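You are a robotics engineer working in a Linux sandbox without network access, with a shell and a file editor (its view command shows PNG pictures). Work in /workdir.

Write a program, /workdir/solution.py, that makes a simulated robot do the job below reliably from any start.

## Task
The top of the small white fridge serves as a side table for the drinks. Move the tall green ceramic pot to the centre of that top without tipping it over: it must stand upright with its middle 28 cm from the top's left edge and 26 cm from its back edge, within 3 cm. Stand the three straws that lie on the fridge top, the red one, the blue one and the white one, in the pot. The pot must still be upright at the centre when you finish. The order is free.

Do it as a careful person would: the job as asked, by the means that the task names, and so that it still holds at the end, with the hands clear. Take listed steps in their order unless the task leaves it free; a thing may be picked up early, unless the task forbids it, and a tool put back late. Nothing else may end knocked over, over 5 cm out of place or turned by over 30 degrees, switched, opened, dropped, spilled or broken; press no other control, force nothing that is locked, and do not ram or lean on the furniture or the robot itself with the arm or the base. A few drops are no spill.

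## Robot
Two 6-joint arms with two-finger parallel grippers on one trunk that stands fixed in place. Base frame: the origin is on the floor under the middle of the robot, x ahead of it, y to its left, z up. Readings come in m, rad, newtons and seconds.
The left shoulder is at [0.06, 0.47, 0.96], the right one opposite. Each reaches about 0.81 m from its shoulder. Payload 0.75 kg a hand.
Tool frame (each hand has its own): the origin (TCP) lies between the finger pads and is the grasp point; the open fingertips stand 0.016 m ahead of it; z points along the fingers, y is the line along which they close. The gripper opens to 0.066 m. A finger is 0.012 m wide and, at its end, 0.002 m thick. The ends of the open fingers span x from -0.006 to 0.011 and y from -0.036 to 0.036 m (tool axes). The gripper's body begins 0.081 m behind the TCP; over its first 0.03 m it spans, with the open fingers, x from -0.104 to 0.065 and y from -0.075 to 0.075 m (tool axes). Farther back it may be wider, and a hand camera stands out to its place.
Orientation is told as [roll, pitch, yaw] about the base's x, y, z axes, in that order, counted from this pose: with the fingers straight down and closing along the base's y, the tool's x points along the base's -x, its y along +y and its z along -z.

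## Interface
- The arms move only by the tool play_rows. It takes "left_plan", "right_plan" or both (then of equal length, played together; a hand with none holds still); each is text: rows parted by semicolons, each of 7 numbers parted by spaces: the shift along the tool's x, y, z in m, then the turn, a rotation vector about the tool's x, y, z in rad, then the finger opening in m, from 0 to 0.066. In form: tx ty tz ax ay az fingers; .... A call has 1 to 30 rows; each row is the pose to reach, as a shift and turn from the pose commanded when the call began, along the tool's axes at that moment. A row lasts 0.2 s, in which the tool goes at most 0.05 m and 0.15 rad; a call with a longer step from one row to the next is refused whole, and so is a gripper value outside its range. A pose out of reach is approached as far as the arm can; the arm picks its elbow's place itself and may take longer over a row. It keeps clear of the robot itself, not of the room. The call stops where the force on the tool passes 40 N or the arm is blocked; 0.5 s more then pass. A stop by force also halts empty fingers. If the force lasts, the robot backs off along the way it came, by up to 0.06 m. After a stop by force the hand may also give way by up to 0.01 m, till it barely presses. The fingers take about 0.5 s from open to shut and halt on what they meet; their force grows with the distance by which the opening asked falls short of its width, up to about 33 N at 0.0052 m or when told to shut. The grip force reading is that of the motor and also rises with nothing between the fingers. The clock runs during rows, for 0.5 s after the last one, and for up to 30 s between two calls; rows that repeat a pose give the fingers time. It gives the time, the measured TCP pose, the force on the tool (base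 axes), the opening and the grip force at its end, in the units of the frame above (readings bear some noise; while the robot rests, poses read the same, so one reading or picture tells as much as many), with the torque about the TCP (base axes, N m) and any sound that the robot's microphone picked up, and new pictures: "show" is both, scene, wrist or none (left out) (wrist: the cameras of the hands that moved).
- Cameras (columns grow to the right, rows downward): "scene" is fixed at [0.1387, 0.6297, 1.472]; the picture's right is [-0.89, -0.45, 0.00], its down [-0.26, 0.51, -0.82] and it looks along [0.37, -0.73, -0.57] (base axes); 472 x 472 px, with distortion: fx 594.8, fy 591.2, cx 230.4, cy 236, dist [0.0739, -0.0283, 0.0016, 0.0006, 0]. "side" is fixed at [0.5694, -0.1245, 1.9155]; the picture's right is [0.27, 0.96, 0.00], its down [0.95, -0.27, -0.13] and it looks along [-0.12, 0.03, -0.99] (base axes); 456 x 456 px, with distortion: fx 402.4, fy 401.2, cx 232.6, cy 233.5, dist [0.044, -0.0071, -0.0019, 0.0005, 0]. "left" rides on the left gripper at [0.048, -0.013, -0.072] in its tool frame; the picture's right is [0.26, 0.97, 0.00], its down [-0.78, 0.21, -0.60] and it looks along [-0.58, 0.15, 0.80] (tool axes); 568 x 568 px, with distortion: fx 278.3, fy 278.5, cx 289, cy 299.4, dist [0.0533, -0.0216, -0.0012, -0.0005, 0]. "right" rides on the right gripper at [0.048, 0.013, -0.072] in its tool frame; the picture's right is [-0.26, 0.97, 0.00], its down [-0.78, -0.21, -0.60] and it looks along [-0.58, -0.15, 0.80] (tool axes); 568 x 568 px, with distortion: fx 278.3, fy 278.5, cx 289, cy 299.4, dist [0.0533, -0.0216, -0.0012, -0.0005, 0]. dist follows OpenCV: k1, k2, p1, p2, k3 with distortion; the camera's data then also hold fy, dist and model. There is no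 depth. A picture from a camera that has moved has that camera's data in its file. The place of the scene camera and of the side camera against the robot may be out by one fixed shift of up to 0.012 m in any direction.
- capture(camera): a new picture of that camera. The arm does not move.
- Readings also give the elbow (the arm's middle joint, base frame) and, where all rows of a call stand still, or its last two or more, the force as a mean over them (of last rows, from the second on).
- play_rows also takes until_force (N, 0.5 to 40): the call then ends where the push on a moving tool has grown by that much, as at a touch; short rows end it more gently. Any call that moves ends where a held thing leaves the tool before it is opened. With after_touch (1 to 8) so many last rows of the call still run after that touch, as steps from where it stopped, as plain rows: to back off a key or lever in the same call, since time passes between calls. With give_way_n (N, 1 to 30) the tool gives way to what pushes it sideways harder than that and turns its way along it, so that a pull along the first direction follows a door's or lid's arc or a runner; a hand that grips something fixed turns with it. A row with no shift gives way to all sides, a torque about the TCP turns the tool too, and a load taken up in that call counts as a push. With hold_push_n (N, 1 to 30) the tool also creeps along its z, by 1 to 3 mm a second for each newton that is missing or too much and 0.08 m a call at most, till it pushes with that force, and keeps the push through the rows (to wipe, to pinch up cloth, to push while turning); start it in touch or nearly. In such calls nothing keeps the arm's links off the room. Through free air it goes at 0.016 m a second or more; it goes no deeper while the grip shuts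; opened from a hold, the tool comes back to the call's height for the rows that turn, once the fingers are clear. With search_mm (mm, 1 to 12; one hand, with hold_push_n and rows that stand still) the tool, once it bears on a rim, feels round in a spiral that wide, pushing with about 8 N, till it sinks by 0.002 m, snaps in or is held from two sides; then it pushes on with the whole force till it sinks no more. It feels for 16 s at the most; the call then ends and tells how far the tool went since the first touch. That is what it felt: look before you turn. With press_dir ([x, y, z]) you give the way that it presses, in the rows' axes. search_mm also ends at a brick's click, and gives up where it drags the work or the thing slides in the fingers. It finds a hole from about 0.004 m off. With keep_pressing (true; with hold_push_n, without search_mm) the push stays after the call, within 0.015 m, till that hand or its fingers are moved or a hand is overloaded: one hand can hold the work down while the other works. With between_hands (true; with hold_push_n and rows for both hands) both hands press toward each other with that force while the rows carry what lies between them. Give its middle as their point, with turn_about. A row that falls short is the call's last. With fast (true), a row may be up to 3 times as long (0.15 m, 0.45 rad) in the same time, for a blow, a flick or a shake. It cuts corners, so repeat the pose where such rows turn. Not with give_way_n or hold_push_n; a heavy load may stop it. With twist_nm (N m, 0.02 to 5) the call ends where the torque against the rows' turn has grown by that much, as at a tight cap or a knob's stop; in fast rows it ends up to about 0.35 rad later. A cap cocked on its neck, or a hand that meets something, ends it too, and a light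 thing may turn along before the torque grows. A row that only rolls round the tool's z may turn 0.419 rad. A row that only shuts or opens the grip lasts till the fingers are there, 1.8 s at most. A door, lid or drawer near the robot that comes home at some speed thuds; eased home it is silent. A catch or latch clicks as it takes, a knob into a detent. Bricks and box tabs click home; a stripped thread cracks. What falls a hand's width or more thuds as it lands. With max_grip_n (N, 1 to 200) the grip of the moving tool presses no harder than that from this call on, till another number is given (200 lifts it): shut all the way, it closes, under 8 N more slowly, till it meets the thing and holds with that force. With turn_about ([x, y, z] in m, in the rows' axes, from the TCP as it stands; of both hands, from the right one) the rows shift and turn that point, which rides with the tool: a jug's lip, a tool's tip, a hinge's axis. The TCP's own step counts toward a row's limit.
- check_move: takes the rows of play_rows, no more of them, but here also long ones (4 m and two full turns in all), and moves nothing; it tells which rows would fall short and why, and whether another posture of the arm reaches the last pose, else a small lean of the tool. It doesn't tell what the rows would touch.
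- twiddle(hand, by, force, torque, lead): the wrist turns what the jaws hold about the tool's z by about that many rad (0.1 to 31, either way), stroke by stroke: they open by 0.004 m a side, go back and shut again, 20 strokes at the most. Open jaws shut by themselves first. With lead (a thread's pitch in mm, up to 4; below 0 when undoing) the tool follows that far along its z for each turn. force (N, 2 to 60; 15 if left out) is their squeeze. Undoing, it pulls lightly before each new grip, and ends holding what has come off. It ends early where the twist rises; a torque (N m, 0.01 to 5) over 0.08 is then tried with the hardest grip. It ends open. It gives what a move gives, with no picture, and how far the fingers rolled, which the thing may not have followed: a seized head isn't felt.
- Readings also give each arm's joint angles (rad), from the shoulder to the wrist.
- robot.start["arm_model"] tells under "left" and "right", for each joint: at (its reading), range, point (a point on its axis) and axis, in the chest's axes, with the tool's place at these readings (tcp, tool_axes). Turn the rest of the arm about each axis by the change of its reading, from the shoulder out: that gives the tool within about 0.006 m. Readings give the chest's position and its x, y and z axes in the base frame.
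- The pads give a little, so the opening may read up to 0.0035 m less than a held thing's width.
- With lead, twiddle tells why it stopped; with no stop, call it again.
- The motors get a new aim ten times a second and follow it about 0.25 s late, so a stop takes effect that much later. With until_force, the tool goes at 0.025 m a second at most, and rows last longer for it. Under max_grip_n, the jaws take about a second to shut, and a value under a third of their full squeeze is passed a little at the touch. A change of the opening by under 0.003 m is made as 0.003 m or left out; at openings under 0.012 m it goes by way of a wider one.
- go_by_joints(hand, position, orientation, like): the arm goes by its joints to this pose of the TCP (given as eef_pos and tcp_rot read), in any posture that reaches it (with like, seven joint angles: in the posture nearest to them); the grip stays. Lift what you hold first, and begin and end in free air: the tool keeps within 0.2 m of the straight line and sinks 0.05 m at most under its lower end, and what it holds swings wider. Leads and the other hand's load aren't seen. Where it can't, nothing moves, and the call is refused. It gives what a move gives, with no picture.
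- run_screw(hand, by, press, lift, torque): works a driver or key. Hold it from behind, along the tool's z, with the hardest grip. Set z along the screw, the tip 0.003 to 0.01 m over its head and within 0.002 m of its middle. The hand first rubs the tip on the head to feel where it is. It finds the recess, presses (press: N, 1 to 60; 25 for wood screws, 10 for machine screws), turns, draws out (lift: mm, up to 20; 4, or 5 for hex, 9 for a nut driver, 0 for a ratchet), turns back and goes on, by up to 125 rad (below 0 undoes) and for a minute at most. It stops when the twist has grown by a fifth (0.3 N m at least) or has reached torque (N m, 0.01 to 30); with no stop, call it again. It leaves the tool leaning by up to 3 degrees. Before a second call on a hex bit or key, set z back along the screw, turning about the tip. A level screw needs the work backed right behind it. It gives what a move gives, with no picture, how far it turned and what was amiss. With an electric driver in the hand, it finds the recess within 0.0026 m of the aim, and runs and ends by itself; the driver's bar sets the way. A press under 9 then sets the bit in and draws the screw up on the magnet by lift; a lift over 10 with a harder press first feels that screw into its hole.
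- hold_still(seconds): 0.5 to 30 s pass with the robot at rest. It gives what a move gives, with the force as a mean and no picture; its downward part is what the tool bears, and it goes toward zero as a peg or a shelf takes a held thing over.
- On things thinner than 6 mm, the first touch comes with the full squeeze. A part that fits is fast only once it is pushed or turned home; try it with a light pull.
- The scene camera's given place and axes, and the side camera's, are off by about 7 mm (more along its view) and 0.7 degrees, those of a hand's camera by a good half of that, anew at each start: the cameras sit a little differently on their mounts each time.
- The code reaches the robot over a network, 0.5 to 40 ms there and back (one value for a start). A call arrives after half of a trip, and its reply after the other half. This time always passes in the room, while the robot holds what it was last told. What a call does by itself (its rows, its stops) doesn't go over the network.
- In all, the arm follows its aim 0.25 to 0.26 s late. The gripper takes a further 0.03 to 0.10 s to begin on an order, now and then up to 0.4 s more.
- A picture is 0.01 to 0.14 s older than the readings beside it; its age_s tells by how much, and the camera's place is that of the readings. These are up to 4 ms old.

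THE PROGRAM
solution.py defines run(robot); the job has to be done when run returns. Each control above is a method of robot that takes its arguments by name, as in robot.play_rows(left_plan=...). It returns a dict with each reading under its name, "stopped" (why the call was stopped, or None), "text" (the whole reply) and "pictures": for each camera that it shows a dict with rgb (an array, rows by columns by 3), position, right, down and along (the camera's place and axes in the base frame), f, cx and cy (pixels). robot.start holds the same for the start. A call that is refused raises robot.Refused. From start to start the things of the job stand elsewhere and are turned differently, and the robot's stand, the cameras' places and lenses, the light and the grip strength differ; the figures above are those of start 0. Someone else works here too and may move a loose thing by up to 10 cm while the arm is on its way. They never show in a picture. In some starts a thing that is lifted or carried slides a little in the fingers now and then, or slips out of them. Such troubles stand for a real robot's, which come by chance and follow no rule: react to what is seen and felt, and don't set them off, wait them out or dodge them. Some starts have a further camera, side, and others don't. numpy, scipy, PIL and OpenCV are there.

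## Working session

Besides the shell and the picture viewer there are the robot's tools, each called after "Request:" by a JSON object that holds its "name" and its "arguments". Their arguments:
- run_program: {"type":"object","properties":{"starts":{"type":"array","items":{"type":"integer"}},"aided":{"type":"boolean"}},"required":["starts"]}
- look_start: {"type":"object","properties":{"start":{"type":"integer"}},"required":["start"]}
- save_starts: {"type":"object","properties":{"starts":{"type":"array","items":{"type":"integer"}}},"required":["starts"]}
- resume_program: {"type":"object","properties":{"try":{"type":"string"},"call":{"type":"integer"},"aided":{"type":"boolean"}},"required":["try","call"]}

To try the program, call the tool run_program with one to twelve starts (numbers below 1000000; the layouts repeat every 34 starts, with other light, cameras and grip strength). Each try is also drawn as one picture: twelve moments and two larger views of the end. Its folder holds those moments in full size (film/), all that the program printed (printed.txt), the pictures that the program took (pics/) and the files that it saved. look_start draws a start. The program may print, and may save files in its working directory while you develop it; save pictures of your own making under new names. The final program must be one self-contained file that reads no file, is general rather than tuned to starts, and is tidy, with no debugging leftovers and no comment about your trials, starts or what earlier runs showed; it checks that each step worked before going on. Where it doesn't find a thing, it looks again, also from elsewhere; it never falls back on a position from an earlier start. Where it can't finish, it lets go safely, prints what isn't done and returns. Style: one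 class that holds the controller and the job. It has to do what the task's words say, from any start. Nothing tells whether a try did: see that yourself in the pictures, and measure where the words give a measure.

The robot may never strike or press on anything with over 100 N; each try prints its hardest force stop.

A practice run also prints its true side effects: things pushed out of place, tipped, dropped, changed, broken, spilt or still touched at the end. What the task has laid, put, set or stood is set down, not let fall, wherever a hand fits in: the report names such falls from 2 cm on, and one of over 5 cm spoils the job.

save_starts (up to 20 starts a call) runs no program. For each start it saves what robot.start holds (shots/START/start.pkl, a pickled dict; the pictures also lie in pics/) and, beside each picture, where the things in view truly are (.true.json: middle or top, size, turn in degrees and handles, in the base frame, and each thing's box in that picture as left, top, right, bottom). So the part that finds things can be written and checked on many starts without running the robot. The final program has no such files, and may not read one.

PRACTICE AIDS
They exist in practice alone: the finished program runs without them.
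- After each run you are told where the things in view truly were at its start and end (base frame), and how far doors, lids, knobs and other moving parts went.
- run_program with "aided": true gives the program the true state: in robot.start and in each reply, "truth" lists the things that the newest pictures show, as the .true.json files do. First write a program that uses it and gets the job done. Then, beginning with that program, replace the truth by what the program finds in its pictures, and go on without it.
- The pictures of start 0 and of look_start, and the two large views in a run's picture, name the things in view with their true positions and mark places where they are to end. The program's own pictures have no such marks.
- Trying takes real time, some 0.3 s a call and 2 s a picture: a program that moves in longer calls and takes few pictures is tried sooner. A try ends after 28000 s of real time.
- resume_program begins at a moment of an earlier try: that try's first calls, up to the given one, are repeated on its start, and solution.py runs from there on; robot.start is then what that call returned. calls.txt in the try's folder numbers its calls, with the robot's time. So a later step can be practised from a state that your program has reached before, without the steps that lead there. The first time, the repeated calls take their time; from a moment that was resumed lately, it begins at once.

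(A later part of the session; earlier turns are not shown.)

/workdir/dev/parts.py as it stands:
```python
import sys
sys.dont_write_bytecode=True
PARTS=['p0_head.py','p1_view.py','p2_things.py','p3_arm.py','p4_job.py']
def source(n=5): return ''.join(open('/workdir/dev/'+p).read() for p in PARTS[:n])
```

```bash
cd /workdir/dev; cat p3_arm.py; cat harness.py; cat build.py
```

```text
# ---------------------------------------------------------------- the arms

def make_arm(start, hand):
    """Links, joint ranges and camera mount of one arm, with the state that the controller keeps."""
    model = start["arm_model"][hand]
    shoulder, elbow, wrist = np.array(model["point"])[[1, 3, 5]]
    sense = np.sign(model["axis"][0][2])
    upper = elbow - shoulder
    tcp, axes = read_pose(start, hand)
    return SimpleNamespace(
        name=hand, sense=sense, shoulder=shoulder + start["chest position"],
        upper=np.linalg.norm(upper), fore=np.linalg.norm(wrist - elbow), hand=np.linalg.norm(model["tcp"] - wrist),
        crank=np.arctan2(upper @ heading(sense * model["at"][0]), upper[2]) - model["at"][1],
        limits=np.array(model["range"])[JOINTS].T, mount=(start["pictures"][hand]["position"] - tcp) @ axes,
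        aim=read_joints(start, hand), lag=np.array(FRICTION_LAG), opening=WIDE_OPEN, load=None)


def read_pose(reading, hand):
    axes = Rotation.from_euler("xyz", reading[hand + "_tcp_rot"]).as_matrix() @ FINGERS_DOWN
    return np.array(reading[hand + "_eef_pos"], float), axes


def read_joints(reading, hand):
    return np.array(reading[hand + "_joint angles"], float)[JOINTS]


def forward(arm, q):
    """The TCP and the tool's axes at these joint angles."""
    waist = about_z(arm.sense * q[0])
    upper, fore = waist @ about_y(q[1] + arm.crank), waist @ about_y(q[1] + q[2])
    axes = fore @ about_z(arm.sense * q[3]) @ about_y(q[4]) @ about_z(arm.sense * q[5])
    return arm.shoulder + arm.upper * upper[:, 2] + arm.fore * fore[:, 2] + arm.hand * axes[:, 2], axes


def inverse(arm, tcp, axes, slack=1.0):
    """Joint angles for a pose, or None. slack scales the room kept to full stretch, limits and a straight wrist."""
    wrist = tcp - arm.hand * axes[:, 2] - arm.shoulder
    span = np.linalg.norm(wrist)
    if not 0.2 < span < arm.upper + arm.fore - 0.003 - 0.018 * slack:
        return None
    slope, waist = np.arccos(wrist[2] / span), bearing(wrist)
    upper = slope - np.arccos((arm.upper ** 2 + span ** 2 - arm.fore ** 2) / (2 * arm.upper * span))
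    fore = slope + np.arccos((arm.fore ** 2 + span ** 2 - arm.upper ** 2) / (2 * arm.fore * span))
    rest = (about_z(waist) @ about_y(fore)).T @ axes
    q = np.array([arm.sense * waist, upper - arm.crank, fore - upper + arm.crank,
                  arm.sense * bearing(rest[:, 2]), np.arccos(np.clip(rest[2, 2], -1, 1)),
                  arm.sense * np.arctan2(rest[2, 1], -rest[2, 0])])
    room = 0.015 + 0.07 * slack
    inside = np.all((q > arm.limits[0] + room) & (q < arm.limits[1] - room))
    return q if inside and q[4] > 0.1 + 0.25 * slack else None


def reaches(arm, *poses):
    return all(inverse(arm, *pose) is not None for pose in poses)


def raised(pose, height):
    return pose[0] + height * UP, pose[1]


def drawn_back(pose, distance):
    return pose[0] - distance * pose[1][:, 2], pose[1]


def between(first, second, share):
    return first[0] + share * (second[0] - first[0]), turn(share * rotvec(second[1] @ first[1].T)) @ first[1]


def gap(first, second):
    """Distance and angle between two poses."""
    return np.array([np.linalg.norm(second[0] - first[0]), np.linalg.norm(rotvec(second[1] @ first[1].T))])


def looking_pose(arm, eye, target, roll=0.0):
    """The pose that puts the hand's camera at eye, with target in the half of its picture clear of the fingers."""
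    sight = unit(target - eye)
    axes = tool_axes(bearing(sight), np.arccos(-sight[2])) @ about_z(roll) @ about_y(0.22)
    return eye - axes @ arm.mount, axes


def rim_grasp(arm, rim, tilt, side):
    """The pose for pinching the pot's wall at the rim, on its left (side 1) or right as the shoulder sees it."""
    axes = tool_axes(bearing(rim - arm.shoulder), tilt)
    depth = np.interp(tilt, np.radians([0, 48]), [0.012, 0.001])
    return rim + side * (RIM_INNER + RIM_OUTER) / 2 * axes[:, 1] - depth * UP - 0.003 * axes[:, 2], axes


def straw_grasp(ends, inset, tilt, skew):
    """The pose for pinching a lying straw inset from its first end; the tool's x points to the other end."""
    along = unit(ends[1] - ends[0])
    axes = tool_axes(bearing(along) + skew, tilt) @ about_z(np.pi)
    return ends[0] + inset * along - (TIP_AHEAD - STRAW_RADIUS) * axes[:, 2] + 0.006 * abs(np.sin(tilt)) * UP, axes


def straw_pose(held, tip, direction, azimuth):
    """The pose, with the fingers toward azimuth, that lays a held straw along direction with its lower end at tip."""
    own = unit(held[1] - held[0])
    across = heading(azimuth + np.pi / 2)
    axes = Rotation.align_vectors([direction, across], [own, [0, 1, 0]], [100, 1])[0].as_matrix()
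    return tip - axes @ held[1], axes




# ================================================================ development harness
import pickle as _pk, time as _tm, traceback as _tb
np.set_printoptions(suppress=True, linewidth=220, precision=4)
_LOG = []
_plain_run = run
def _fmt(v):
    if v is None: return 'None'
    if isinstance(v, SimpleNamespace): return getattr(v, 'name', 'view')
    if isinstance(v, (tuple, list)): return '(' + ','.join(_fmt(x) for x in v) + ')'
    if isinstance(v, np.ndarray): return '' if v.shape in ((3, 3), (4, 4)) else str(np.round(v, 4).tolist()).replace(' ', '')
    if isinstance(v, float): return '%.4f' % v
    return str(v)
class _Rec:
    def __init__(s, r): s._r = r; s.start = r.start; s.Refused = r.Refused; s.n = 0; s.t = 0; s.pic = -1
    def __getattr__(s, name):
        f = getattr(s._r, name)
        def g(**kw):
            out = f(**kw); s.n += 1; s.t = out.get('t', s.t)
            _LOG.append(('call', s.n, name, kw, out))
            if out.get('stopped'): _trace('   STOP', s.n, out['stopped'], '|', out['text'][:300].replace('\n', ' '))
            return out
        return g
def run(robot):
    import builtins
    _out = open('trace.txt', 'w')
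    globals()['_trace'] = lambda *a: (builtins.print(*a, file=_out), _out.flush())
    rec = _Rec(robot); G = globals()
    def wrap_fn(name):
        f = G[name]
        def g(*a, **k):
            t = _tm.process_time(); out = f(*a, **k)
            _LOG.append(('fn', rec.n, name, (a[0].position, a[0].axes, a[1:], k), None if name == 'register' else out))
            shown = out if name != 'register' or out is None else np.round(np.degrees(rotvec(out[0].axes.T @ a[0].axes)), 1)
            _trace('  #%d %s %s -> %s (%.1fs)' % (rec.n, name, _fmt([x for x in a[2:3] if isinstance(x, str)]), _fmt(shown), _tm.process_time() - t))
            return out
        G[name] = g
    def wrap_m(name, after=None):
        f = getattr(Job, name, None)
        if f is None: return
        def g(self, *a, **k):
            if after is None: _trace('#%d t=%.0f %s %s' % (rec.n, rec.t, name, _fmt(a)))
            n0 = rec.n
            out = f(self, *a, **k)
            if after and rec.n > n0: _trace('  #%d %s %s' % (rec.n, name, after(self, a, out, rec.n - n0)))
            _LOG.append(('job', rec.n, name, dict(top=self.top, pot=self.pot, standing=dict(self.standing), held=getattr(self.right, 'held', None)), None))
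            return out
        setattr(Job, name, g)
    def moved_(self, a, out, n):
        arm, pose = a[:2]; p = self.pose(arm)
        return '%s n=%d p=%s err=%s %.1fdeg F=%s g=%s' % (arm.name[0], n, _fmt(p[0]), np.round((p[0] - pose[0]) * 1e3, 1), np.degrees(gap(p, pose)[1]), self.reading[arm.name + '_force'], self.reading[arm.name + '_grip_width'])
    def state_(self, a, out, n):
        arm = a[0]; return '%s n=%d p=%s F=%s g=%s/%s arg=%s' % (arm.name[0], n, _fmt(self.pose(arm)[0]), self.reading[arm.name + '_force'], self.reading[arm.name + '_grip_width'], self.reading[arm.name + '_grasp_force'], _fmt(a[1:]))
    for n in ('register', 'find_rim', 'find_lying', 'find_upright'): wrap_fn(n)
    for n in ('line', 'swing'): wrap_m(n, moved_)
    for n in ('touch_down', 'pinch', 'let_go'): wrap_m(n, state_)
    wrap_m('sees_held', lambda self, a, out, n: '%s -> %s' % (a[1], out))
    wrap_m('sight', lambda self, a, out, n: '%s prior %s -> %s' % (a[0], _fmt(a[1:3]), _fmt(out)))
    wrap_m('find_pot', lambda self, a, out, n: 'pot %s top %s' % (_fmt(self.pot), _fmt(self.top)))
    for n in ('move_pot', 'stand_straw', 'pick_straw', 'shift_straw', 'recover', 'find_straw', 'lay_straw', 'aim_straw', 'confirm_standing'): wrap_m(n)
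    G['print'] = lambda *a: (builtins.print(*a), _trace('PRINT', *a))
    try:
        _plain_run(rec)
    except Exception:
        _tb.print_exc(file=__import__('sys').stdout)
    finally:
        print('calls', rec.n, 't', rec.t)
        _pk.dump(dict(start=robot.start, log=_LOG), open('log.pkl', 'wb'))
import sys
from parts import source
s=source()
if 'final' not in sys.argv: s+=open('/workdir/dev/harness.py').read()
compile(s,'solution.py','exec')
open('/workdir/solution.py','w').write(s); print(len(s.splitlines()),'lines')
```

```bash
cd /workdir/dev; sed -n 1,420p p4_job.py
```

```text
# ---------------------------------------------------------------- the job

class Job:
    """The controller of the two arms, and the job. A step that goes wrong raises RuntimeError."""

    def __init__(self, robot):
        self.robot, self.reading = robot, robot.start
        self.left, self.right = make_arm(robot.start, "left"), make_arm(robot.start, "right")
        self.top = np.array([0.6, -0.08, FRIDGE_HEIGHT, 0.0])
        self.pot = None  # centre of the rim
        self.standing = {}  # colour: two points on that straw in the pot

    # ------------------------------------------------------------ moving

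    def pose(self, arm):
        return read_pose(self.reading, arm.name)

    def joints(self, arm):
        return read_joints(self.reading, arm.name)

    def play(self, arm, aims, **options):
        """Command these joint angles one after another, in steps that the robot accepts."""
        steps = [arm.aim]
        for aim in aims:
            count = max(1, *np.ceil(gap(forward(arm, steps[-1]), forward(arm, aim)) / [0.042, 0.125]))
            steps += list(np.linspace(steps[-1], aim, int(count) + 1)[1:])
        for first in range(1, len(steps), 22):
            origin, axes = forward(arm, arm.aim)
            poses = [forward(arm, q) for q in steps[first:first + 22]]
            rows = [np.r_[(tcp - origin) @ axes, rotvec(axes.T @ turned), arm.opening] for tcp, turned in poses]
            plan = ";".join(" ".join(f"{value:.5f}" for value in row) for row in rows)
            self.reading = self.robot.play_rows(**{arm.name + "_plan": plan}, **options)
            if self.reading["stopped"]:
                arm.aim = self.joints(arm)
                raise RuntimeError(f"the {arm.name} arm was stopped: {self.reading['stopped']}")
            arm.aim = steps[first:first + 22][-1]

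    def follow(self, arm, path, pace):
        """Go along path (share of the way -> joints) at pace (m a row), aiming ahead of each joint by its lag."""
        probe = [forward(arm, path(share)) for share in np.linspace(0, 1, 11)]
        distance, angle = sum(map(gap, probe, probe[1:]))
        count = int(np.ceil(1.5 * max(distance, 0.3 * angle, 1e-6) / pace))
        anchor = self.joints(arm)
        lead, way, aims = arm.aim - anchor, np.full(6, -1), []
        for share in (1 - np.cos(np.pi * np.arange(1, count + 1) / count)) / 2:
            q = path(share)
            moving = np.abs(q - anchor) > 0.002
            way[moving] = (q < anchor)[moving]
            anchor[moving], lead[moving] = q[moving], arm.lag[way[moving], moving]
            aims.append(np.clip(q + lead, *arm.limits))
        self.play(arm, aims)
        moved_joints = way >= 0
        lag = np.clip(arm.aim - self.joints(arm), -0.05, 0.05)
        arm.lag[way[moved_joints], moved_joints] = lag[moved_joints]

    def line(self, arm, pose, pace=GENTLE, within=None):
        """Move straight to pose; with within (m), correct until the TCP reads that close."""
        for _ in range(4 if within else 1):
            start = forward(arm, self.joints(arm))
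            path = [inverse(arm, *between(start, pose, share), slack=0) for share in np.linspace(0, 1, 21)]
            if any(q is None for q in path) or np.abs(np.diff(path, axis=0)).max() > 0.5:
                raise RuntimeError(f"the {arm.name} arm can't reach along that line")
            self.follow(arm, interp1d(np.linspace(0, 1, 21), path, axis=0), pace)
            if within and np.all(gap(self.pose(arm), pose) < [within, 0.03]):
                return

    def headroom(self, arm, pose):
        """How far the hand at pose, with a straw that it holds, stays over all that lies under it."""
        points = np.vstack([HAND_POINTS, np.linspace(*arm.held, 12)]) if arm.load in COLOURS else HAND_POINTS
        points = pose[0] + points @ pose[1].T
        local = (points - self.top[:3]) @ about_z(self.top[3])
        ground = np.where(local[:, 1] > LEFT + 0.02, COUNTER_THINGS, POT_HEIGHT if self.pot is None else 0.0)
        if self.pot is not None:
            straws = [(point, 0.02) for line in self.standing.values() for point in np.linspace(*line, 5)]
            for point, radius in [(self.pot, RIM_OUTER + 0.012)] + straws:
                ground = np.maximum(ground, (level_distance(points, point) < radius) * (point[2] - self.top[2]))
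        return np.min(local[:, 2] - ground)

    def swing(self, arm, pose):
        """Go to pose by the joints, in an arc high enough to clear everything."""
        start, end = self.joints(arm), inverse(arm, *pose, slack=0)
        if end is None:
            raise RuntimeError(f"the {arm.name} arm can't reach that pose")
        if np.abs(end - start).max() < 0.03:
            return

        def arc(height):
            return lambda share: start + share * (end - start) - height * np.sin(np.pi * share) * np.eye(6)[1]

        def room(height):
            shares = np.linspace(0.1, 0.9, 25)
            return min(min(self.headroom(arm, forward(arm, arc(height)(share))) for share in shares), 0.035)

        self.follow(arm, arc(max((0, 0.1, 0.2, 0.3, 0.45), key=lambda height: room(height) - 0.01 * height)), BRISK)

    def nudge(self, arm, rise):
        """Raise the arm's aim by this much, wherever the tool is; returns the TCP's height."""
        aim = inverse(arm, *raised(forward(arm, arm.aim), rise), slack=0)
        if aim is None:
            raise RuntimeError(f"the {arm.name} arm is at the end of its reach")
        self.play(arm, [aim])
        return self.pose(arm)[0][2]

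    def touch_down(self, arm, pose, fine):
        """From over pose, sink in steps until the TCP stops following; near pose they are fine (m)."""
        self.line(arm, raised(pose, 0.011), SLOW)
        heights, step = [self.pose(arm)[0][2]], 0.003
        while heights[-1] > pose[0][2] - 0.02 and len(heights) < 30:
            if heights[-1] < pose[0][2] + 0.005:
                step = fine
            heights.append(self.nudge(arm, -step))
            if len(heights) > 3 and heights[-4] - heights[-1] < 0.6 * step:
                return
        raise RuntimeError("no touch where the top should be")

    def grip(self, arm, opening):
        """Ask for an opening; returns the opening and the squeeze reached."""
        arm.opening = opening
        self.play(arm, [arm.aim])
        return self.reading[arm.name + "_grip_width"], self.reading[arm.name + "_grasp_force"]

    def let_go(self, arm):
        self.grip(arm, max(arm.opening, 0.03))
        arm.load = None
        ways = (drawn_back(raised(self.pose(arm), up), back) for up, back in ((0.02, 0.08), (0, 0.08), (0.04, 0.03)))
        self.line(arm, next((way for way in ways if inverse(arm, *way, slack=0) is not None), self.pose(arm)))

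    def rest(self, arm):
        """The left hand waits over the counter, the right one where it overlooks the top."""
        arm.opening = WIDE_OPEN
        if arm is self.left:
            self.swing(arm, (np.array([0.30, 0.58, self.top[2] + 0.29]), tool_axes(0.4, 0)))
        else:
            self.swing(arm, self.overview(arm, (-0.20, -0.21, 0.38), (-0.02, -0.10, 0)))

    # ------------------------------------------------------------ looking

    def overview(self, arm, eye, target):
        """The looking pose for eye and target, given from the pot's place; eye is drawn in until it's in reach."""
        eye, target = top_to_base(self.top, np.array([eye, target]))
        poses = [looking_pose(arm, eye + share * (arm.shoulder + 0.3 * UP - eye), target)
                 for share in np.arange(0, 0.5, 0.05)]
        return next((pose for pose in poses if reaches(arm, pose)), poses[-1])

    def view_of(self, camera, picture):
        if camera not in ("left", "right"):
            return make_view(picture)
        return make_view(picture, (*read_pose(self.reading, camera), self.reading[camera + "_grip_width"]))

    def look(self, camera):
        return self.view_of(camera, self.robot.capture(camera=camera)["pictures"][camera])

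    def look_at_top(self, camera):
        """A new view whose camera has been fitted to the top's edges, or None."""
        fit = register(self.look(camera), self.top, 1e-10 * np.eye(4))
        return fit and fit[0]

    def find_top(self):
        """Locate the fridge top in the first pictures, else in new ones with the hands out of the way."""
        spread, pictures = np.diag([0.15, 0.15, 0.004, 0.1]) ** 2, self.robot.start["pictures"]
        cameras = [camera for camera in ("scene", "right", "left", "side") if camera in pictures]
        views = [self.view_of(camera, pictures[camera]) for camera in cameras]
        for _ in range(2):
            for view in views:
                fit = register(view, self.top, spread)
                if fit:
                    _, self.top, spread = fit
            if spread[0, 0] < 0.03 ** 2:
                return
            self.rest(self.left)
            self.rest(self.right)
            views = [self.look(camera) for camera in cameras]
        raise RuntimeError("the fridge top isn't seen")

    def surveys(self):
        """Fitted views of the top, the handiest first."""
        self.rest(self.left)
        self.rest(self.right)
        for camera in ("right", "side", "scene"):
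            view = camera in self.robot.start["pictures"] and self.look_at_top(camera)
            if view:
                yield view
        for arm, eye, target in ((self.left, (-0.20, 0.22, 0.38), (-0.02, 0.02, 0)),
                                 (self.right, (-0.28, 0.0, 0.36), (0, 0.02, 0)),
                                 (self.right, (-0.06, -0.30, 0.30), (0.06, -0.10, 0)),
                                 (self.left, (-0.33, 0.10, 0.33), (-0.12, 0, 0))):
            self.swing(arm, self.overview(arm, eye, target))
            view = self.look_at_top(arm.name)
            self.rest(arm)
            if view:
                yield view

    def find_pot(self):
        """Locate the pot's rim, from two views that agree if there are such."""
        rims = []
        for view in self.surveys():
            rim = find_rim(view, self.top)
            if rim is not None:
                agreeing = [other for other in rims if level_distance(rim, other) < 0.015]
                rims.append(rim)
                if agreeing:
                    rims = agreeing + [rim]
                    break
        else:
            rims = rims[:1]
        if not rims:
            raise RuntimeError("the pot isn't seen upright on the top")
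        self.pot = np.r_[np.mean(rims, 0)[:2], self.top[2] + POT_HEIGHT]

    def uprights(self):
        return [np.array([self.pot - POT_HEIGHT * UP, self.pot]), *self.standing.values()]

    def find_straw(self, colour):
        """The ends of the straw if it lies on the top, else None."""
        for view in self.surveys():
            ends = find_lying(view, self.top, colour, self.uprights()) if view.on_hand or colour != "white" else None
            if ends is not None:
                return ends
        return None

    def watch_pot(self, azimuth):
        """A level look at the pot from the left hand, toward azimuth, with the camera fitted to the rim."""
        poses = (looking_pose(self.left, self.pot - distance * heading(azimuth) + height * UP, self.pot + 0.06 * UP, roll)
                 for roll in (0, -np.pi / 2) for height in (0.15, 0.12) for distance in (0.28, 0.31))
        pose = next((pose for pose in poses if reaches(self.left, pose)), None)
        if pose is None:
            return None
        self.swing(self.left, pose)
        view = self.look("left")
        fit = register(view, self.top, 1e-10 * np.eye(4))
        view = fit[0] if fit else view
        rim = find_rim(view, self.top, self.pot)
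        if rim is None:
            return None
        if fit and np.linalg.norm(rim - self.pot) > 0.028:
            raise RuntimeError("the pot isn't where it was")
        return moved(view, shift=self.pot - rim)

    def sight(self, colour, start, end, slack):
        """Measure an upright straw from two sides: its line abreast of start and end, and where it ends."""
        sightings = []
        for azimuth in np.radians([-75, -15, -45]):
            view = self.watch_pot(azimuth)
            found = view and find_upright(view, self.top, colour, start, end, slack)
            if found:
                sightings.append((view.position, *found))
            if len(sightings) == 2:
                line = triangulate(sightings, start, end)
                return line, [nearest_on_line(line, sighting[0], sighting[3]) for sighting in sightings]
        return None

    def confirm_standing(self, colour):
        """Look for the straw rising out of the pot's mouth, and note its line."""
        found = self.sight(colour, self.pot, self.pot + 0.085 * UP, (0.03, 0.085))
        if found and level_distance(found[0][0], self.pot) < RIM_OUTER + 0.008:
            self.standing[colour] = found[0]
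        return colour in self.standing

    # ------------------------------------------------------------ the pot

    def pot_tilt(self, arm, rims, side):
        """A tilt of the fingers with which the arm can hold the pot at all these places, or None.

        It lies a little over the least one: near full stretch, the joints' friction reads as a great force.
        """
        def fits(tilt):
            grasps = [rim_grasp(arm, rim, tilt, side) for rim in rims]
            return all(reaches(arm, grasp, raised(grasp, POT_LIFT), drawn_back(grasp, 0.10)) for grasp in grasps)

        tilts = [tilt for tilt in np.radians(np.arange(10, 57, 2)) if fits(tilt)]
        return min(tilts, key=lambda tilt: abs(tilt - min(tilts[0] + 0.2, 0.84))) if tilts else None

    def plan_pot(self):
        """The arm, tilt, side and destination of the next carry: to the centre, or into the right arm's reach."""
        goal = self.top[:3] + POT_HEIGHT * UP
        plans = []
        for side in (1, -1):
            tilt = self.pot_tilt(self.right, [self.pot, goal], side)
            if tilt is not None:
                plans.append((tilt - np.radians(49), self.right, tilt, side, goal))
            for x in (-0.14, -0.10):
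                for y in (0.02, 0.06, 0.10):
                    relay = top_to_base(self.top, np.array([x, y, POT_HEIGHT]))
                    tilts = self.pot_tilt(self.left, [self.pot, relay], side), self.pot_tilt(self.right, [relay], side)
                    if None not in tilts:
                        plans.append((0.05 + 0.1 * max(tilts), self.left, tilts[0], side, relay))
        if not plans:
            raise RuntimeError("the pot is out of reach")
        return min(plans, key=lambda plan: plan[0])[1:]

    def holds_pot(self, arm):
        return 0.002 < self.reading[arm.name + "_grip_width"] < 0.009

    def move_pot(self):
        arm, tilt, side, destination = self.plan_pot()
        rim = self.pot
        arm.opening = 0.045
        self.swing(arm, drawn_back(rim_grasp(arm, rim, tilt, side), 0.10))
        for distance in (0.04, 0.0):
            seen = find_rim(self.look(arm.name), self.top, rim)
            if seen is None or np.linalg.norm(seen - rim) > (0.035 if distance else 0.015):
                raise RuntimeError("the pot isn't where it was")
            rim = seen
            self.line(arm, drawn_back(rim_grasp(arm, rim, tilt, side), distance), within=0.004)
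        self.grip(arm, 0.0)
        if not self.holds_pot(arm):
            raise RuntimeError("the fingers missed the pot's wall")
        tcp, axes = arm.taken = self.pose(arm)
        arm.load = "pot"
        swivel = about_z(bearing(destination - arm.shoulder) - bearing(rim - arm.shoulder))
        placed = rim + destination - self.pot + swivel @ (tcp - rim), swivel @ axes
        for pose in (arm.taken, placed):
            self.line(arm, raised(pose, POT_LIFT), SLOW, within=0.005)
            if not self.holds_pot(arm):
                raise RuntimeError("the pot slipped from the fingers")
        self.touch_down(arm, placed, 0.002)
        self.pot = destination
        self.let_go(arm)

    # ------------------------------------------------------------ the straws

    def insertion(self, held, azimuth, aside=0.0):
        """Poses for a held straw: hanging over the pot, and leaning away from the hand just over its floor."""
        away, middle = heading(azimuth), self.pot + aside * heading(azimuth + np.pi / 2)
        foot = middle - 0.007 * away + (POT_FLOOR + 0.004 - POT_HEIGHT) * UP
        return (straw_pose(held, middle + 0.025 * UP, -UP, azimuth),
                straw_pose(held, foot, unit(-UP - 0.17 * away), azimuth))

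    def plan_straw(self, ends):
        """How the right hand best takes this straw: (ends, the held one first; inset, tilt, skew; azimuth at the pot)."""
        arm, plans = self.right, []
        radial = bearing(self.pot - arm.shoulder)
        for order, inset, tilt, skew in product((1, -1), (0.04, 0.06, 0.025), np.radians([10, 15, 5, 20, 25, 30]),
                                                np.radians([0, -7, 7])):
            grasp = straw_grasp(ends[::order], inset, tilt, skew)
            if not reaches(arm, grasp, raised(grasp, 0.03), drawn_back(grasp, 0.10)):
                continue
            if self.headroom(arm, raised(grasp, 0.001)) < 0:
                continue
            held = (ends[::order] - grasp[0]) @ straw_grasp(ends[::order], inset, tilt, 0)[1]
            for offset in np.radians([20, 10, 30, 0, -10, -20]):
                if reaches(arm, *self.insertion(held, radial + offset)):
                    cost = 20 * abs(inset - 0.04) + abs(tilt - 0.2) + 3 * abs(skew) + 0.5 * abs(offset - 0.35)
                    plans.append((cost, ends[::order], (inset, tilt, skew), radial + offset))
                    break
        if not plans:
            raise RuntimeError("the straw is out of reach")
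        return min(plans, key=lambda plan: plan[0])[1:]

    def pinch(self, arm):
        """With the fingertips on the top, close on a straw by ever narrower tries until one holds it lightly.

        The fingers land up to 1 mm off the opening asked, and a straw bears only a light squeeze. The tips are
        kept just clear of the top, since dragging there they would knock the straw about.
        """
        ground = self.pose(arm)[0][2]
        self.nudge(arm, 0.007)
        narrowest, least, empty = 0.014, PINCH_AIM, 0
        for _ in range(120):
            if self.grip(arm, 0.014)[0] < 0.012:
                continue
            width, squeeze = self.grip(arm, least + 0.6 * max(narrowest - 0.0062, 0) + 0.001)
            if self.pose(arm)[0][2] > ground + 0.0012:
                self.nudge(arm, -0.001)
            elif squeeze > 0.7 and width > 0.0068:
                self.nudge(arm, 0.001)
                continue
            elif squeeze >= 0.7 and width - squeeze / GRIP_STIFFNESS <= least + 0.0005:
                return width
            elif squeeze < 0.3 and width < least + 0.0003:
                empty += 1
                least -= 0.00008 * empty
                if least < 0.002:
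                    break
            narrowest = min(narrowest, width)
        raise RuntimeError("the fingers find no hold on the straw")

    def pick_straw(self, arm, colour, ends, style):
        arm.opening = WIDE_OPEN
        self.swing(arm, drawn_back(straw_grasp(ends, *style), 0.10))
        for within, height, opening in ((0.04, 0.04, 0.055), (0.02, 0.022, 0.055), (0.012, 0.02, 0.03)):
            ends = find_lying(self.look(arm.name), self.top, colour, self.uprights(), ends, within)
            if ends is None:
                raise RuntimeError(f"the {colour} straw isn't where it was")
            grasp, arm.opening = straw_grasp(ends, *style), opening
            self.line(arm, raised(grasp, height), within=0.003)
        self.touch_down(arm, grasp, 0.001)
        width = self.pinch(arm)
        tcp, axes = arm.taken = self.pose(arm)
        arm.load, arm.held = colour, (ends - tcp - (grasp[0] - tcp) * UP) @ axes * [1, 0, 1]
        self.line(arm, drawn_back(raised(arm.taken, 0.03), 0.07))
        if self.reading[arm.name + "_grip_width"] < width - 0.0005:
            raise RuntimeError(f"the {colour} straw didn't come up with the fingers")

    def lay_straw(self, arm, pose):
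        """Let the straw go just over the top, so high that the fingers clear one that lies there."""
        self.swing(arm, drawn_back(raised(pose, 0.03), 0.07))
        self.line(arm, raised(pose, 0.025), within=0.004)
        self.line(arm, raised(pose, 0.011), SLOW)
        self.let_go(arm)

    def aim_straw(self, arm, colour, azimuth, aside):
        """Bring the held straw over the pot's mouth, until a new measure of it agrees."""
        hover = self.insertion(arm.held, azimuth, aside)[0]
        self.swing(arm, next((pose for pose in (raised(hover, 0.02), hover) if reaches(arm, pose)), hover))
        for _ in range(4):
            self.line(arm, self.insertion(arm.held, azimuth, aside)[0], within=0.003)
            tcp, axes = self.pose(arm)
            upper, tip = tcp + arm.held @ axes.T
            found = self.sight(colour, tip + 0.13 * unit(upper - tip), tip, (0.025, 0.06))
            if not found:
                raise RuntimeError(f"the {colour} straw isn't seen hanging from the hand")
            line, tips = found
            seen = min(tips, key=lambda point: np.linalg.norm(point - tip))
            arm.held = (np.array([seen + STRAW_LENGTH * unit(line[0] - line[1]), seen]) - tcp) @ axes
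            if level_distance(seen, tip) < 0.006:
                return
        raise RuntimeError(f"the {colour} straw doesn't hang still over the pot")

    def stand_straw(self, colour):
```

```bash
cd /workdir/dev; sed -n '421,$p' p4_job.py
```

```text
        arm, ends = self.right, self.find_straw(colour)
        if ends is None:
            if not self.confirm_standing(colour):
                raise RuntimeError(f"the {colour} straw is seen neither on the top nor in the pot")
            return
        ends, style, azimuth = self.plan_straw(ends)
        self.pick_straw(arm, colour, ends, style)
        aside = (0.0, 0.012, -0.012)[len(self.standing)]
        self.aim_straw(arm, colour, azimuth, aside)
        hover, inside = self.insertion(arm.held, azimuth, aside)
        for pose in (hover, between(hover, inside, 0.4), inside):
            self.line(arm, pose, SLOW, within=0.003)
        self.let_go(arm)
        if not self.confirm_standing(colour):
            raise RuntimeError(f"the {colour} straw isn't seen in the pot")

    # ------------------------------------------------------------ the whole

    def recover(self, arm):
        """Set down what the hand still holds, open it and draw it clear."""
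        if arm.load == "pot" and self.holds_pot(arm):
            tcp, axes = self.pose(arm)
            self.touch_down(arm, (np.r_[tcp[:2], arm.taken[0][2]], axes), 0.002)
        elif arm.load in COLOURS:
            return self.lay_straw(arm, arm.taken)
        if arm.load or self.headroom(arm, self.pose(arm)) < 0.05:
            self.let_go(arm)

    def pot_centred(self):
        limit = 0.022 if self.standing else 0.013
        return self.pot is not None and level_distance(self.pot, self.top[:3]) < limit

    def run(self):
        failures = dict.fromkeys(("pot", *COLOURS), 0)
        self.find_top()
        for _ in range(24):
            part = "pot"
            try:
                self.find_pot()
                lying = [colour for colour in COLOURS if colour not in self.standing and failures[colour] < 4]
                if not self.pot_centred():
                    self.move_pot()
                elif lying:
                    part = min(lying, key=failures.get)
                    self.stand_straw(part)
                else:
                    break
            except (RuntimeError, self.robot.Refused) as trouble:
                print("Trouble:", trouble)
                failures[part] += 1
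                for arm in (self.right, self.left):
                    try:
                        self.recover(arm)
                    except (RuntimeError, self.robot.Refused) as trouble:
                        print("Trouble:", trouble)
                if failures["pot"] >= 6:
                    break
        undone = [f"the {colour} straw isn't in the pot" for colour in COLOURS if colour not in self.standing]
        undone += [] if self.pot_centred() else ["the pot isn't at the centre"]
        print("Not done: " + "; ".join(undone) if undone else "Done.")


def run(robot):
    Job(robot).run()
```

Request:
{"name": "run_program", "arguments": {"starts": [6,7,10,12,15,17,18,19,20,21,22,23]}}

```text
start 6: the program ran to its end; ended at 425 s after 289 calls; force stops 0; side effects: none; picture: runs/021_start6/film.png
truly, at the start (base frame, m): straw cup middle [0.453, 0.053, 0.898], turned 126.0 degrees; fridge top top [0.6, -0.06, 0.85], turned -90.0 degrees; straw middle [0.578, -0.15, 0.853], turned -90.0 degrees; straw middle [0.578, -0.22, 0.853], turned -90.0 degrees; straw middle [0.598, -0.29, 0.853], turned -90.0 degrees; dish brush middle [0.38, 0.41, 0.93], turned -85.0 degrees
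truly, at the end (base frame, m): straw cup middle [0.606, -0.053, 0.898], turned 103.0 degrees; fridge top top [0.6, -0.06, 0.85], turned -90.0 degrees; straw middle [0.616, -0.03, 0.945], turned 135.0 degrees; straw cup top [0.606, -0.053, 0.859], turned 103.0 degrees; straw middle [0.609, -0.028, 0.946], turned 152.0 degrees; straw middle [0.598, -0.29, 0.853], turned -90.0 degrees; sponge middle [0.402, 0.571, 0.926]; dish brush middle [0.38, 0.41, 0.93], turned -85.0 degrees; dish cloth middle [0.572, 0.438, 0.911], its own corners [[0.445, 0.556, 0.913], [0.452, 0.319, 0.911], [0.692, 0.325, 0.911], [0.684, 0.562, 0.911]], 100% lying open
truly, parts that move: spray bottle trigger turns from 0 (shut) to 20 (open) degrees: -0 at the start, -0 to -0 on the way, -0 at the end
Trouble: the white straw isn't where it was
Trouble: the white straw isn't where it was
Trouble: the white straw isn't where it was
Trouble: the white straw isn't where it was
Not done: the white straw isn't in the pot
calls 289 t 423.9

start 7: the program ran to its end; ended at 386 s after 269 calls; force stops 0; side effects: none; picture: runs/021_start7/film.png
truly, at the start (base frame, m): straw cup middle [0.548, 0.079, 0.898], turned -150.0 degrees; fridge top top [0.6, -0.06, 0.85], turned -90.0 degrees; straw middle [0.578, -0.15, 0.853], turned -90.0 degrees; straw cup top [0.548, 0.079, 0.859], turned -150.0 degrees; straw middle [0.578, -0.22, 0.853], turned -90.0 degrees; straw middle [0.598, -0.29, 0.853], turned -90.0 degrees; sponge middle [0.402, 0.571, 0.926]; dish brush middle [0.38, 0.41, 0.93], turned -85.0 degrees; dish cloth middle [0.572, 0.438, 0.911], its own corners [[0.444, 0.556, 0.913], [0.452, 0.319, 0.911], [0.692, 0.325, 0.911], [0.684, 0.562, 0.911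]], 100% lying open
truly, at the end (base frame, m): straw cup middle [0.614, -0.062, 0.898], turned 179.0 degrees; fridge top top [0.6, -0.06, 0.85], turned -90.0 degrees; straw middle [0.63, -0.042, 0.945], turned 143.0 degrees; straw cup top [0.614, -0.062, 0.859], turned 179.0 degrees; straw middle [0.622, -0.038, 0.946], turned 157.0 degrees; straw middle [0.598, -0.29, 0.853], turned -90.0 degrees; sponge middle [0.402, 0.571, 0.926]; dish brush middle [0.38, 0.41, 0.93], turned -85.0 degrees; dish cloth middle [0.572, 0.438, 0.911], its own corners [[0.444, 0.556, 0.913], [0.452, 0.319, 0.911], [0.692, 0.325, 0.911], [0.684, 0.562, 0.911]], 100% lying open
truly, parts that move: spray bottle trigger turns from 0 (shut) to 20 (open) degrees: -0 at the start, -0 to -0 on the way, -0 at the end
Trouble: the white straw isn't where it was
Trouble: the white straw isn't where it was
Trouble: the white straw isn't where it was
Trouble: the white straw isn't where it was
Not done: the white straw isn't in the pot
calls 269 t 385.9

start 10: the program ran to its end; ended at 340 s after 220 calls; force stops 0; side effects: none; picture: runs/021_start10/film.png
truly, at the start (base frame, m): straw cup middle [0.531, 0.03, 0.898], turned -101.0 degrees; fridge top top [0.6, -0.06, 0.85], turned -90.0 degrees; straw middle [0.578, -0.15, 0.853], turned -90.0 degrees; straw cup top [0.531, 0.03, 0.859], turned -101.0 degrees; straw middle [0.578, -0.22, 0.853], turned -90.0 degrees; straw middle [0.598, -0.29, 0.853], turned -90.0 degrees; sponge middle [0.402, 0.571, 0.926]; dish brush middle [0.38, 0.41, 0.93], turned -85.0 degrees; dish cloth middle [0.572, 0.438, 0.911], its own corners [[0.445, 0.556, 0.913], [0.452, 0.319, 0.911], [0.692, 0.325, 0.911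], [0.684, 0.562, 0.911]], 100% lying open
truly, at the end (base frame, m): straw cup middle [0.606, -0.061, 0.898], turned -109.0 degrees; fridge top top [0.6, -0.06, 0.85], turned -90.0 degrees; straw middle [0.62, -0.04, 0.945], turned 118.0 degrees; straw cup top [0.606, -0.061, 0.859], turned -109.0 degrees; straw middle [0.614, -0.037, 0.945], turned 146.0 degrees; straw middle [0.598, -0.29, 0.853], turned -90.0 degrees; sponge middle [0.402, 0.571, 0.926]; dish brush middle [0.38, 0.41, 0.93], turned -85.0 degrees; dish cloth middle [0.572, 0.438, 0.911], its own corners [[0.445, 0.556, 0.913], [0.452, 0.319, 0.911], [0.692, 0.325, 0.911], [0.684, 0.562, 0.911]], 100% lying open
truly, parts that move: spray bottle trigger turns from 0 (shut) to 20 (open) degrees: -0 at the start, -0 to -0 on the way, -0 at the end
Trouble: the white straw isn't where it was
Trouble: the white straw isn't where it was
Trouble: the white straw isn't where it was
Trouble: the white straw isn't where it was
Not done: the white straw isn't in the pot
calls 220 t 339.5

start 12: the program ran to its end; ended at 378 s after 237 calls; force stops 0; side effects: none; picture: runs/021_start12/film.png
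truly, at the start (base frame, m): straw cup middle [0.411, -0.034, 0.898], turned -81.0 degrees; fridge top top [0.6, -0.16, 0.85], turned -90.0 degrees; straw middle [0.578, -0.25, 0.853], turned -90.0 degrees; straw cup top [0.411, -0.034, 0.859], turned -81.0 degrees; straw middle [0.578, -0.32, 0.853], turned -90.0 degrees; straw middle [0.598, -0.39, 0.853], turned -90.0 degrees; dish brush middle [0.38, 0.31, 0.93], turned -85.0 degrees
truly, at the end (base frame, m): straw cup middle [0.602, -0.165, 0.898], turned -117.0 degrees; fridge top top [0.6, -0.16, 0.85], turned -90.0 degrees; straw middle [0.619, -0.146, 0.945], turned 151.0 degrees; straw cup top [0.602, -0.165, 0.859], turned -117.0 degrees; straw middle [0.613, -0.142, 0.945], turned 170.0 degrees; straw middle [0.598, -0.39, 0.853], turned -90.0 degrees; sponge middle [0.402, 0.471, 0.926]; dish brush middle [0.38, 0.31, 0.93], turned -85.0 degrees; dish cloth middle [0.572, 0.338, 0.911], its own corners [[0.444, 0.456, 0.913], [0.452, 0.219, 0.911], [0.692, 0.225, 0.911], [0.684, 0.462, 0.911]], 100% lying open
truly, parts that move: spray bottle trigger turns from 0 (shut) to 20 (open) degrees: -0 at the start, -0 to -0 on the way, -0 at the end
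Trouble: the white straw isn't where it was
Trouble: the white straw isn't where it was
Trouble: the white straw isn't where it was
Trouble: the white straw isn't where it was
Not done: the white straw isn't in the pot
calls 237 t 377.9

start 15: the program ran to its end; ended at 413 s after 268 calls; force stops 0; side effects: none; picture: runs/021_start15/film.png
truly, at the start (base frame, m): straw cup middle [0.511, 0.234, 0.898], turned -174.0 degrees; fridge top top [0.6, -0.01, 0.85], turned -90.0 degrees; straw middle [0.578, -0.1, 0.853], turned -90.0 degrees; straw cup top [0.511, 0.234, 0.859], turned -174.0 degrees; straw middle [0.578, -0.17, 0.853], turned -90.0 degrees; straw middle [0.598, -0.24, 0.853], turned -90.0 degrees; sponge middle [0.402, 0.621, 0.926]; dish brush middle [0.38, 0.46, 0.93], turned -85.0 degrees; dish cloth middle [0.572, 0.488, 0.911], its own corners [[0.445, 0.606, 0.913], [0.452, 0.369, 0.911], [0.692, 0.375, 0.911], [0.684, 0.612, 0.911]], 100% lying open
truly, at the end (base frame, m): straw cup middle [0.604, -0.004, 0.898], turned 157.0 degrees; fridge top top [0.6, -0.01, 0.85], turned -90.0 degrees; straw middle [0.619, 0.016, 0.945], turned 147.0 degrees; straw cup top [0.604, -0.004, 0.859], turned 157.0 degrees; straw middle [0.613, 0.019, 0.946], turned 166.0 degrees; straw middle [0.598, -0.24, 0.853], turned -90.0 degrees; sponge middle [0.402, 0.621, 0.926]; dish brush middle [0.38, 0.46, 0.93], turned -85.0 degrees; dish cloth middle [0.572, 0.488, 0.911], its own corners [[0.445, 0.606, 0.913], [0.452, 0.369, 0.911], [0.692, 0.375, 0.911], [0.684, 0.612, 0.911]], 100% lying open
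truly, parts that move: spray bottle trigger turns from 0 (shut) to 20 (open) degrees: -0 at the start, -0 to -0 on the way, -0 at the end
Trouble: the pot isn't where it was
Trouble: the white straw isn't where it was
Trouble: the white straw isn't where it was
Trouble: the white straw isn't where it was
Trouble: the white straw isn't where it was
Not done: the white straw isn't in the pot
calls 268 t 412.5

start 17: the program ran to its end; ended at 360 s after 230 calls; force stops 0; side effects: none; picture: runs/021_start17/film.png
truly, at the start (base frame, m): straw cup middle [0.433, 0.08, 0.898], turned -34.0 degrees; fridge top top [0.6, -0.11, 0.85], turned -90.0 degrees; straw middle [0.578, -0.2, 0.853], turned -90.0 degrees; straw cup top [0.433, 0.08, 0.859], turned -34.0 degrees; straw middle [0.578, -0.27, 0.853], turned -90.0 degrees; straw middle [0.598, -0.34, 0.853], turned -90.0 degrees; dish brush middle [0.38, 0.36, 0.93], turned -85.0 degrees
truly, at the end (base frame, m): straw cup middle [0.608, -0.119, 0.898], turned -61.0 degrees; fridge top top [0.6, -0.11, 0.85], turned -90.0 degrees; straw middle [0.625, -0.101, 0.945], turned 142.0 degrees; straw cup top [0.608, -0.119, 0.859], turned -61.0 degrees; straw middle [0.62, -0.097, 0.946], turned 142.0 degrees; straw middle [0.598, -0.34, 0.853], turned -90.0 degrees; dish brush middle [0.38, 0.36, 0.93], turned -85.0 degrees; dish cloth middle [0.572, 0.388, 0.911], its own corners [[0.444, 0.506, 0.913], [0.452, 0.269, 0.911], [0.692, 0.275, 0.911], [0.684, 0.512, 0.911]], 100% lying open
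truly, parts that move: spray bottle trigger turns from 0 (shut) to 20 (open) degrees: -0 at the start, -0 to -0 on the way, -0 at the end
Trouble: the pot isn't where it was
Trouble: the white straw isn't where it was
Trouble: the white straw isn't where it was
Trouble: the white straw isn't where it was
Trouble: the white straw isn't where it was
Not done: the white straw isn't in the pot
calls 230 t 359.1

start 18: the program ran to its end; ended at 525 s after 396 calls; force stops 0; side effects: none; picture: runs/021_start18/film.png
truly, at the start (base frame, m): straw cup middle [0.59, 0.119, 0.898], turned 101.0 degrees; fridge top top [0.6, -0.06, 0.85], turned -90.0 degrees; straw middle [0.578, -0.15, 0.853], turned -90.0 degrees; straw cup top [0.59, 0.119, 0.859], turned 101.0 degrees; straw middle [0.578, -0.22, 0.853], turned -90.0 degrees; straw middle [0.598, -0.29, 0.853], turned -90.0 degrees; sponge middle [0.402, 0.571, 0.926]; dish brush middle [0.38, 0.41, 0.93], turned -85.0 degrees; dish cloth middle [0.572, 0.438, 0.911], its own corners [[0.444, 0.556, 0.913], [0.452, 0.319, 0.911], [0.692, 0.325, 0.911], [0.684, 0.562, 0.911]], 100% lying open
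truly, at the end (base frame, m): straw cup middle [0.612, -0.06, 0.898], turned 67.0 degrees; fridge top top [0.6, -0.06, 0.85], turned -90.0 degrees; straw middle [0.627, -0.04, 0.945], turned 149.0 degrees; straw cup top [0.612, -0.06, 0.859], turned 67.0 degrees; straw middle [0.622, -0.036, 0.945], turned 162.0 degrees; straw middle [0.598, -0.29, 0.853], turned -90.0 degrees; sponge middle [0.402, 0.571, 0.926]; dish brush middle [0.38, 0.41, 0.93], turned -85.0 degrees; dish cloth middle [0.572, 0.438, 0.911], its own corners [[0.444, 0.556, 0.913], [0.452, 0.319, 0.911], [0.692, 0.325, 0.911], [0.684, 0.562, 0.911]], 100% lying open
truly, parts that move: spray bottle trigger turns from 0 (shut) to 20 (open) degrees: -0 at the start, -0 to -0 on the way, -0 at the end
Trouble: the pot isn't where it was
Trouble: the white straw isn't where it was
Trouble: the white straw isn't where it was
Trouble: the white straw isn't where it was
Trouble: the white straw isn't where it was
Not done: the white straw isn't in the pot
calls 396 t 524.6

start 19: the program ran to its end; ended at 461 s after 325 calls; force stops 0; side effects: none; picture: runs/021_start19/film.png
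truly, at the start (base frame, m): straw cup middle [0.569, 0.151, 0.898], turned -105.0 degrees; fridge top top [0.6, -0.06, 0.85], turned -90.0 degrees; straw middle [0.578, -0.15, 0.853], turned -90.0 degrees; straw cup top [0.569, 0.151, 0.859], turned -105.0 degrees; straw middle [0.578, -0.22, 0.853], turned -90.0 degrees; straw middle [0.598, -0.29, 0.853], turned -90.0 degrees; sponge middle [0.402, 0.571, 0.926]; dish brush middle [0.38, 0.41, 0.93], turned -85.0 degrees; dish cloth middle [0.572, 0.438, 0.911], its own corners [[0.444, 0.556, 0.913], [0.452, 0.319, 0.911], [0.692, 0.325, 0.911], [0.684, 0.562, 0.911]], 100% lying open
truly, at the end (base frame, m): straw cup middle [0.605, -0.062, 0.898], turned -116.0 degrees; fridge top top [0.6, -0.06, 0.85], turned -90.0 degrees; straw middle [0.617, -0.039, 0.945], turned 148.0 degrees; straw cup top [0.605, -0.062, 0.859], turned -116.0 degrees; straw middle [0.611, -0.037, 0.946], turned 144.0 degrees; straw middle [0.598, -0.29, 0.853], turned -90.0 degrees; dish brush middle [0.38, 0.41, 0.93], turned -85.0 degrees; dish cloth middle [0.572, 0.438, 0.911], its own corners [[0.444, 0.556, 0.913], [0.452, 0.319, 0.911], [0.692, 0.325, 0.911], [0.684, 0.562, 0.911]], 100% lying open
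truly, parts that move: spray bottle trigger turns from 0 (shut) to 20 (open) degrees: -0 at the start, -0 to -0 on the way, -0 at the end
Trouble: the white straw isn't where it was
Trouble: the white straw isn't where it was
Trouble: the white straw isn't where it was
Trouble: the white straw isn't where it was
Not done: the white straw isn't in the pot
calls 325 t 460.3

start 20: the program ran to its end; ended at 545 s after 435 calls; force stops 0; side effects: none; picture: runs/021_start20/film.png
truly, at the start (base frame, m): straw cup middle [0.496, 0.002, 0.898], turned 103.0 degrees; fridge top top [0.6, -0.06, 0.85], turned -90.0 degrees; straw middle [0.578, -0.15, 0.853], turned -90.0 degrees; straw cup top [0.496, 0.002, 0.859], turned 103.0 degrees; straw middle [0.578, -0.22, 0.853], turned -90.0 degrees; straw middle [0.598, -0.29, 0.853], turned -90.0 degrees; dish brush middle [0.38, 0.41, 0.93], turned -85.0 degrees
truly, at the end (base frame, m): straw cup middle [0.604, -0.047, 0.898], turned 81.0 degrees; fridge top top [0.6, -0.06, 0.85], turned -90.0 degrees; straw middle [0.608, -0.022, 0.946], turned 153.0 degrees; straw cup top [0.604, -0.047, 0.859], turned 81.0 degrees; straw middle [0.621, -0.028, 0.946], turned 132.0 degrees; straw middle [0.615, -0.025, 0.945], turned 163.0 degrees; dish brush middle [0.38, 0.41, 0.93], turned -85.0 degrees; dish cloth middle [0.572, 0.438, 0.911], its own corners [[0.445, 0.556, 0.913], [0.452, 0.319, 0.911], [0.692, 0.325, 0.911], [0.684, 0.562, 0.911]], 100% lying open
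truly, parts that move: spray bottle trigger turns from 0 (shut) to 20 (open) degrees: -0 at the start, -0 to -0 on the way, -0 at the end
Trouble: the pot isn't where it was
Done.
calls 435 t 544.5

start 21: the program ran to its end; ended at 494 s after 337 calls; force stops 0; side effects: none; picture: runs/021_start21/film.png
truly, at the start (base frame, m): straw cup middle [0.403, -0.068, 0.898], turned -110.0 degrees; fridge top top [0.6, -0.06, 0.85], turned -90.0 degrees; straw middle [0.578, -0.15, 0.853], turned -90.0 degrees; straw cup top [0.403, -0.068, 0.859], turned -110.0 degrees; straw middle [0.578, -0.22, 0.853], turned -90.0 degrees; straw middle [0.598, -0.29, 0.853], turned -90.0 degrees; dish brush middle [0.38, 0.41, 0.93], turned -85.0 degrees
truly, at the end (base frame, m): straw cup middle [0.609, -0.052, 0.898], turned -135.0 degrees; fridge top top [0.6, -0.06, 0.85], turned -90.0 degrees; straw middle [0.624, -0.032, 0.945], turned -174.0 degrees; straw cup top [0.609, -0.052, 0.859], turned -135.0 degrees; straw middle [0.619, -0.029, 0.946], turned 167.0 degrees; straw middle [0.629, -0.036, 0.946], turned 178.0 degrees; dish brush middle [0.38, 0.41, 0.93], turned -85.0 degrees; dish cloth middle [0.572, 0.438, 0.911], its own corners [[0.444, 0.556, 0.913], [0.452, 0.319, 0.911], [0.692, 0.325, 0.911], [0.684, 0.562, 0.911]], 100% lying open
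truly, parts that move: spray bottle trigger turns from 0 (shut) to 20 (open) degrees: -0 at the start, -0 to -0 on the way, -0 at the end
Trouble: the white straw isn't where it was
Trouble: the white straw isn't where it was
Trouble: the white straw isn't where it was
Done.
calls 337 t 493.5

start 22: the program ran to its end; ended at 411 s after 277 calls; force stops 0; side effects: none; picture: runs/021_start22/film.png
truly, at the start (base frame, m): straw cup middle [0.513, 0.158, 0.898], turned -154.0 degrees; fridge top top [0.6, -0.06, 0.85], turned -90.0 degrees; straw middle [0.578, -0.15, 0.853], turned -90.0 degrees; straw cup top [0.513, 0.158, 0.859], turned -154.0 degrees; straw middle [0.578, -0.22, 0.853], turned -90.0 degrees; straw middle [0.598, -0.29, 0.853], turned -90.0 degrees; sponge middle [0.402, 0.571, 0.926]; dish brush middle [0.38, 0.41, 0.93], turned -85.0 degrees; dish cloth middle [0.572, 0.438, 0.911], its own corners [[0.444, 0.556, 0.913], [0.452, 0.319, 0.911], [0.692, 0.325, 0.911], [0.684, 0.562, 0.911]], 100% lying open
truly, at the end (base frame, m): straw cup middle [0.608, -0.061, 0.898], turned 166.0 degrees; fridge top top [0.6, -0.06, 0.85], turned -90.0 degrees; straw middle [0.62, -0.039, 0.945], turned 140.0 degrees; straw cup top [0.608, -0.061, 0.859], turned 166.0 degrees; straw middle [0.614, -0.037, 0.946], turned 156.0 degrees; straw middle [0.598, -0.29, 0.853], turned -90.0 degrees; sponge middle [0.402, 0.571, 0.926]; dish brush middle [0.38, 0.41, 0.93], turned -85.0 degrees; dish cloth middle [0.572, 0.438, 0.911], its own corners [[0.444, 0.556, 0.913], [0.452, 0.319, 0.911], [0.692, 0.325, 0.911], [0.684, 0.562, 0.911]], 100% lying open
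truly, parts that move: spray bottle trigger turns from 0 (shut) to 20 (open) degrees: -0 at the start, -0 to -0 on the way, -0 at the end
Trouble: the white straw isn't where it was
Trouble: the white straw isn't where it was
Trouble: the white straw isn't where it was
Trouble: the white straw isn't where it was
Not done: the white straw isn't in the pot
calls 277 t 410.2

start 23: the program ran to its end; ended at 385 s after 255 calls; force stops 0; side effects: none; picture: runs/021_start23/film.png
truly, at the start (base frame, m): straw cup middle [0.463, 0.13, 0.898], turned -88.0 degrees; fridge top top [0.6, -0.06, 0.85], turned -90.0 degrees; straw middle [0.578, -0.15, 0.853], turned -90.0 degrees; straw cup top [0.463, 0.13, 0.859], turned -88.0 degrees; straw middle [0.578, -0.22, 0.853], turned -90.0 degrees; straw middle [0.598, -0.29, 0.853], turned -90.0 degrees; dish brush middle [0.38, 0.41, 0.93], turned -85.0 degrees
truly, at the end (base frame, m): straw cup middle [0.61, -0.055, 0.898], turned -111.0 degrees; fridge top top [0.6, -0.06, 0.85], turned -90.0 degrees; straw middle [0.621, -0.033, 0.945], turned 130.0 degrees; straw cup top [0.61, -0.055, 0.859], turned -111.0 degrees; straw middle [0.615, -0.03, 0.946], turned 152.0 degrees; straw middle [0.598, -0.29, 0.853], turned -90.0 degrees; dish brush middle [0.38, 0.41, 0.93], turned -85.0 degrees; dish cloth middle [0.572, 0.438, 0.911], its own corners [[0.444, 0.556, 0.913], [0.452, 0.319, 0.911], [0.692, 0.325, 0.911], [0.684, 0.562, 0.911]], 100% lying open
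truly, parts that move: spray bottle trigger turns from 0 (shut) to 20 (open) degrees: -0 at the start, -0 to -0 on the way, -0 at the end
Trouble: the white straw isn't where it was
Trouble: the white straw isn't where it was
Trouble: the white straw isn't where it was
Trouble: the white straw isn't where it was
Not done: the white straw isn't in the pot
calls 255 t 383.8
```

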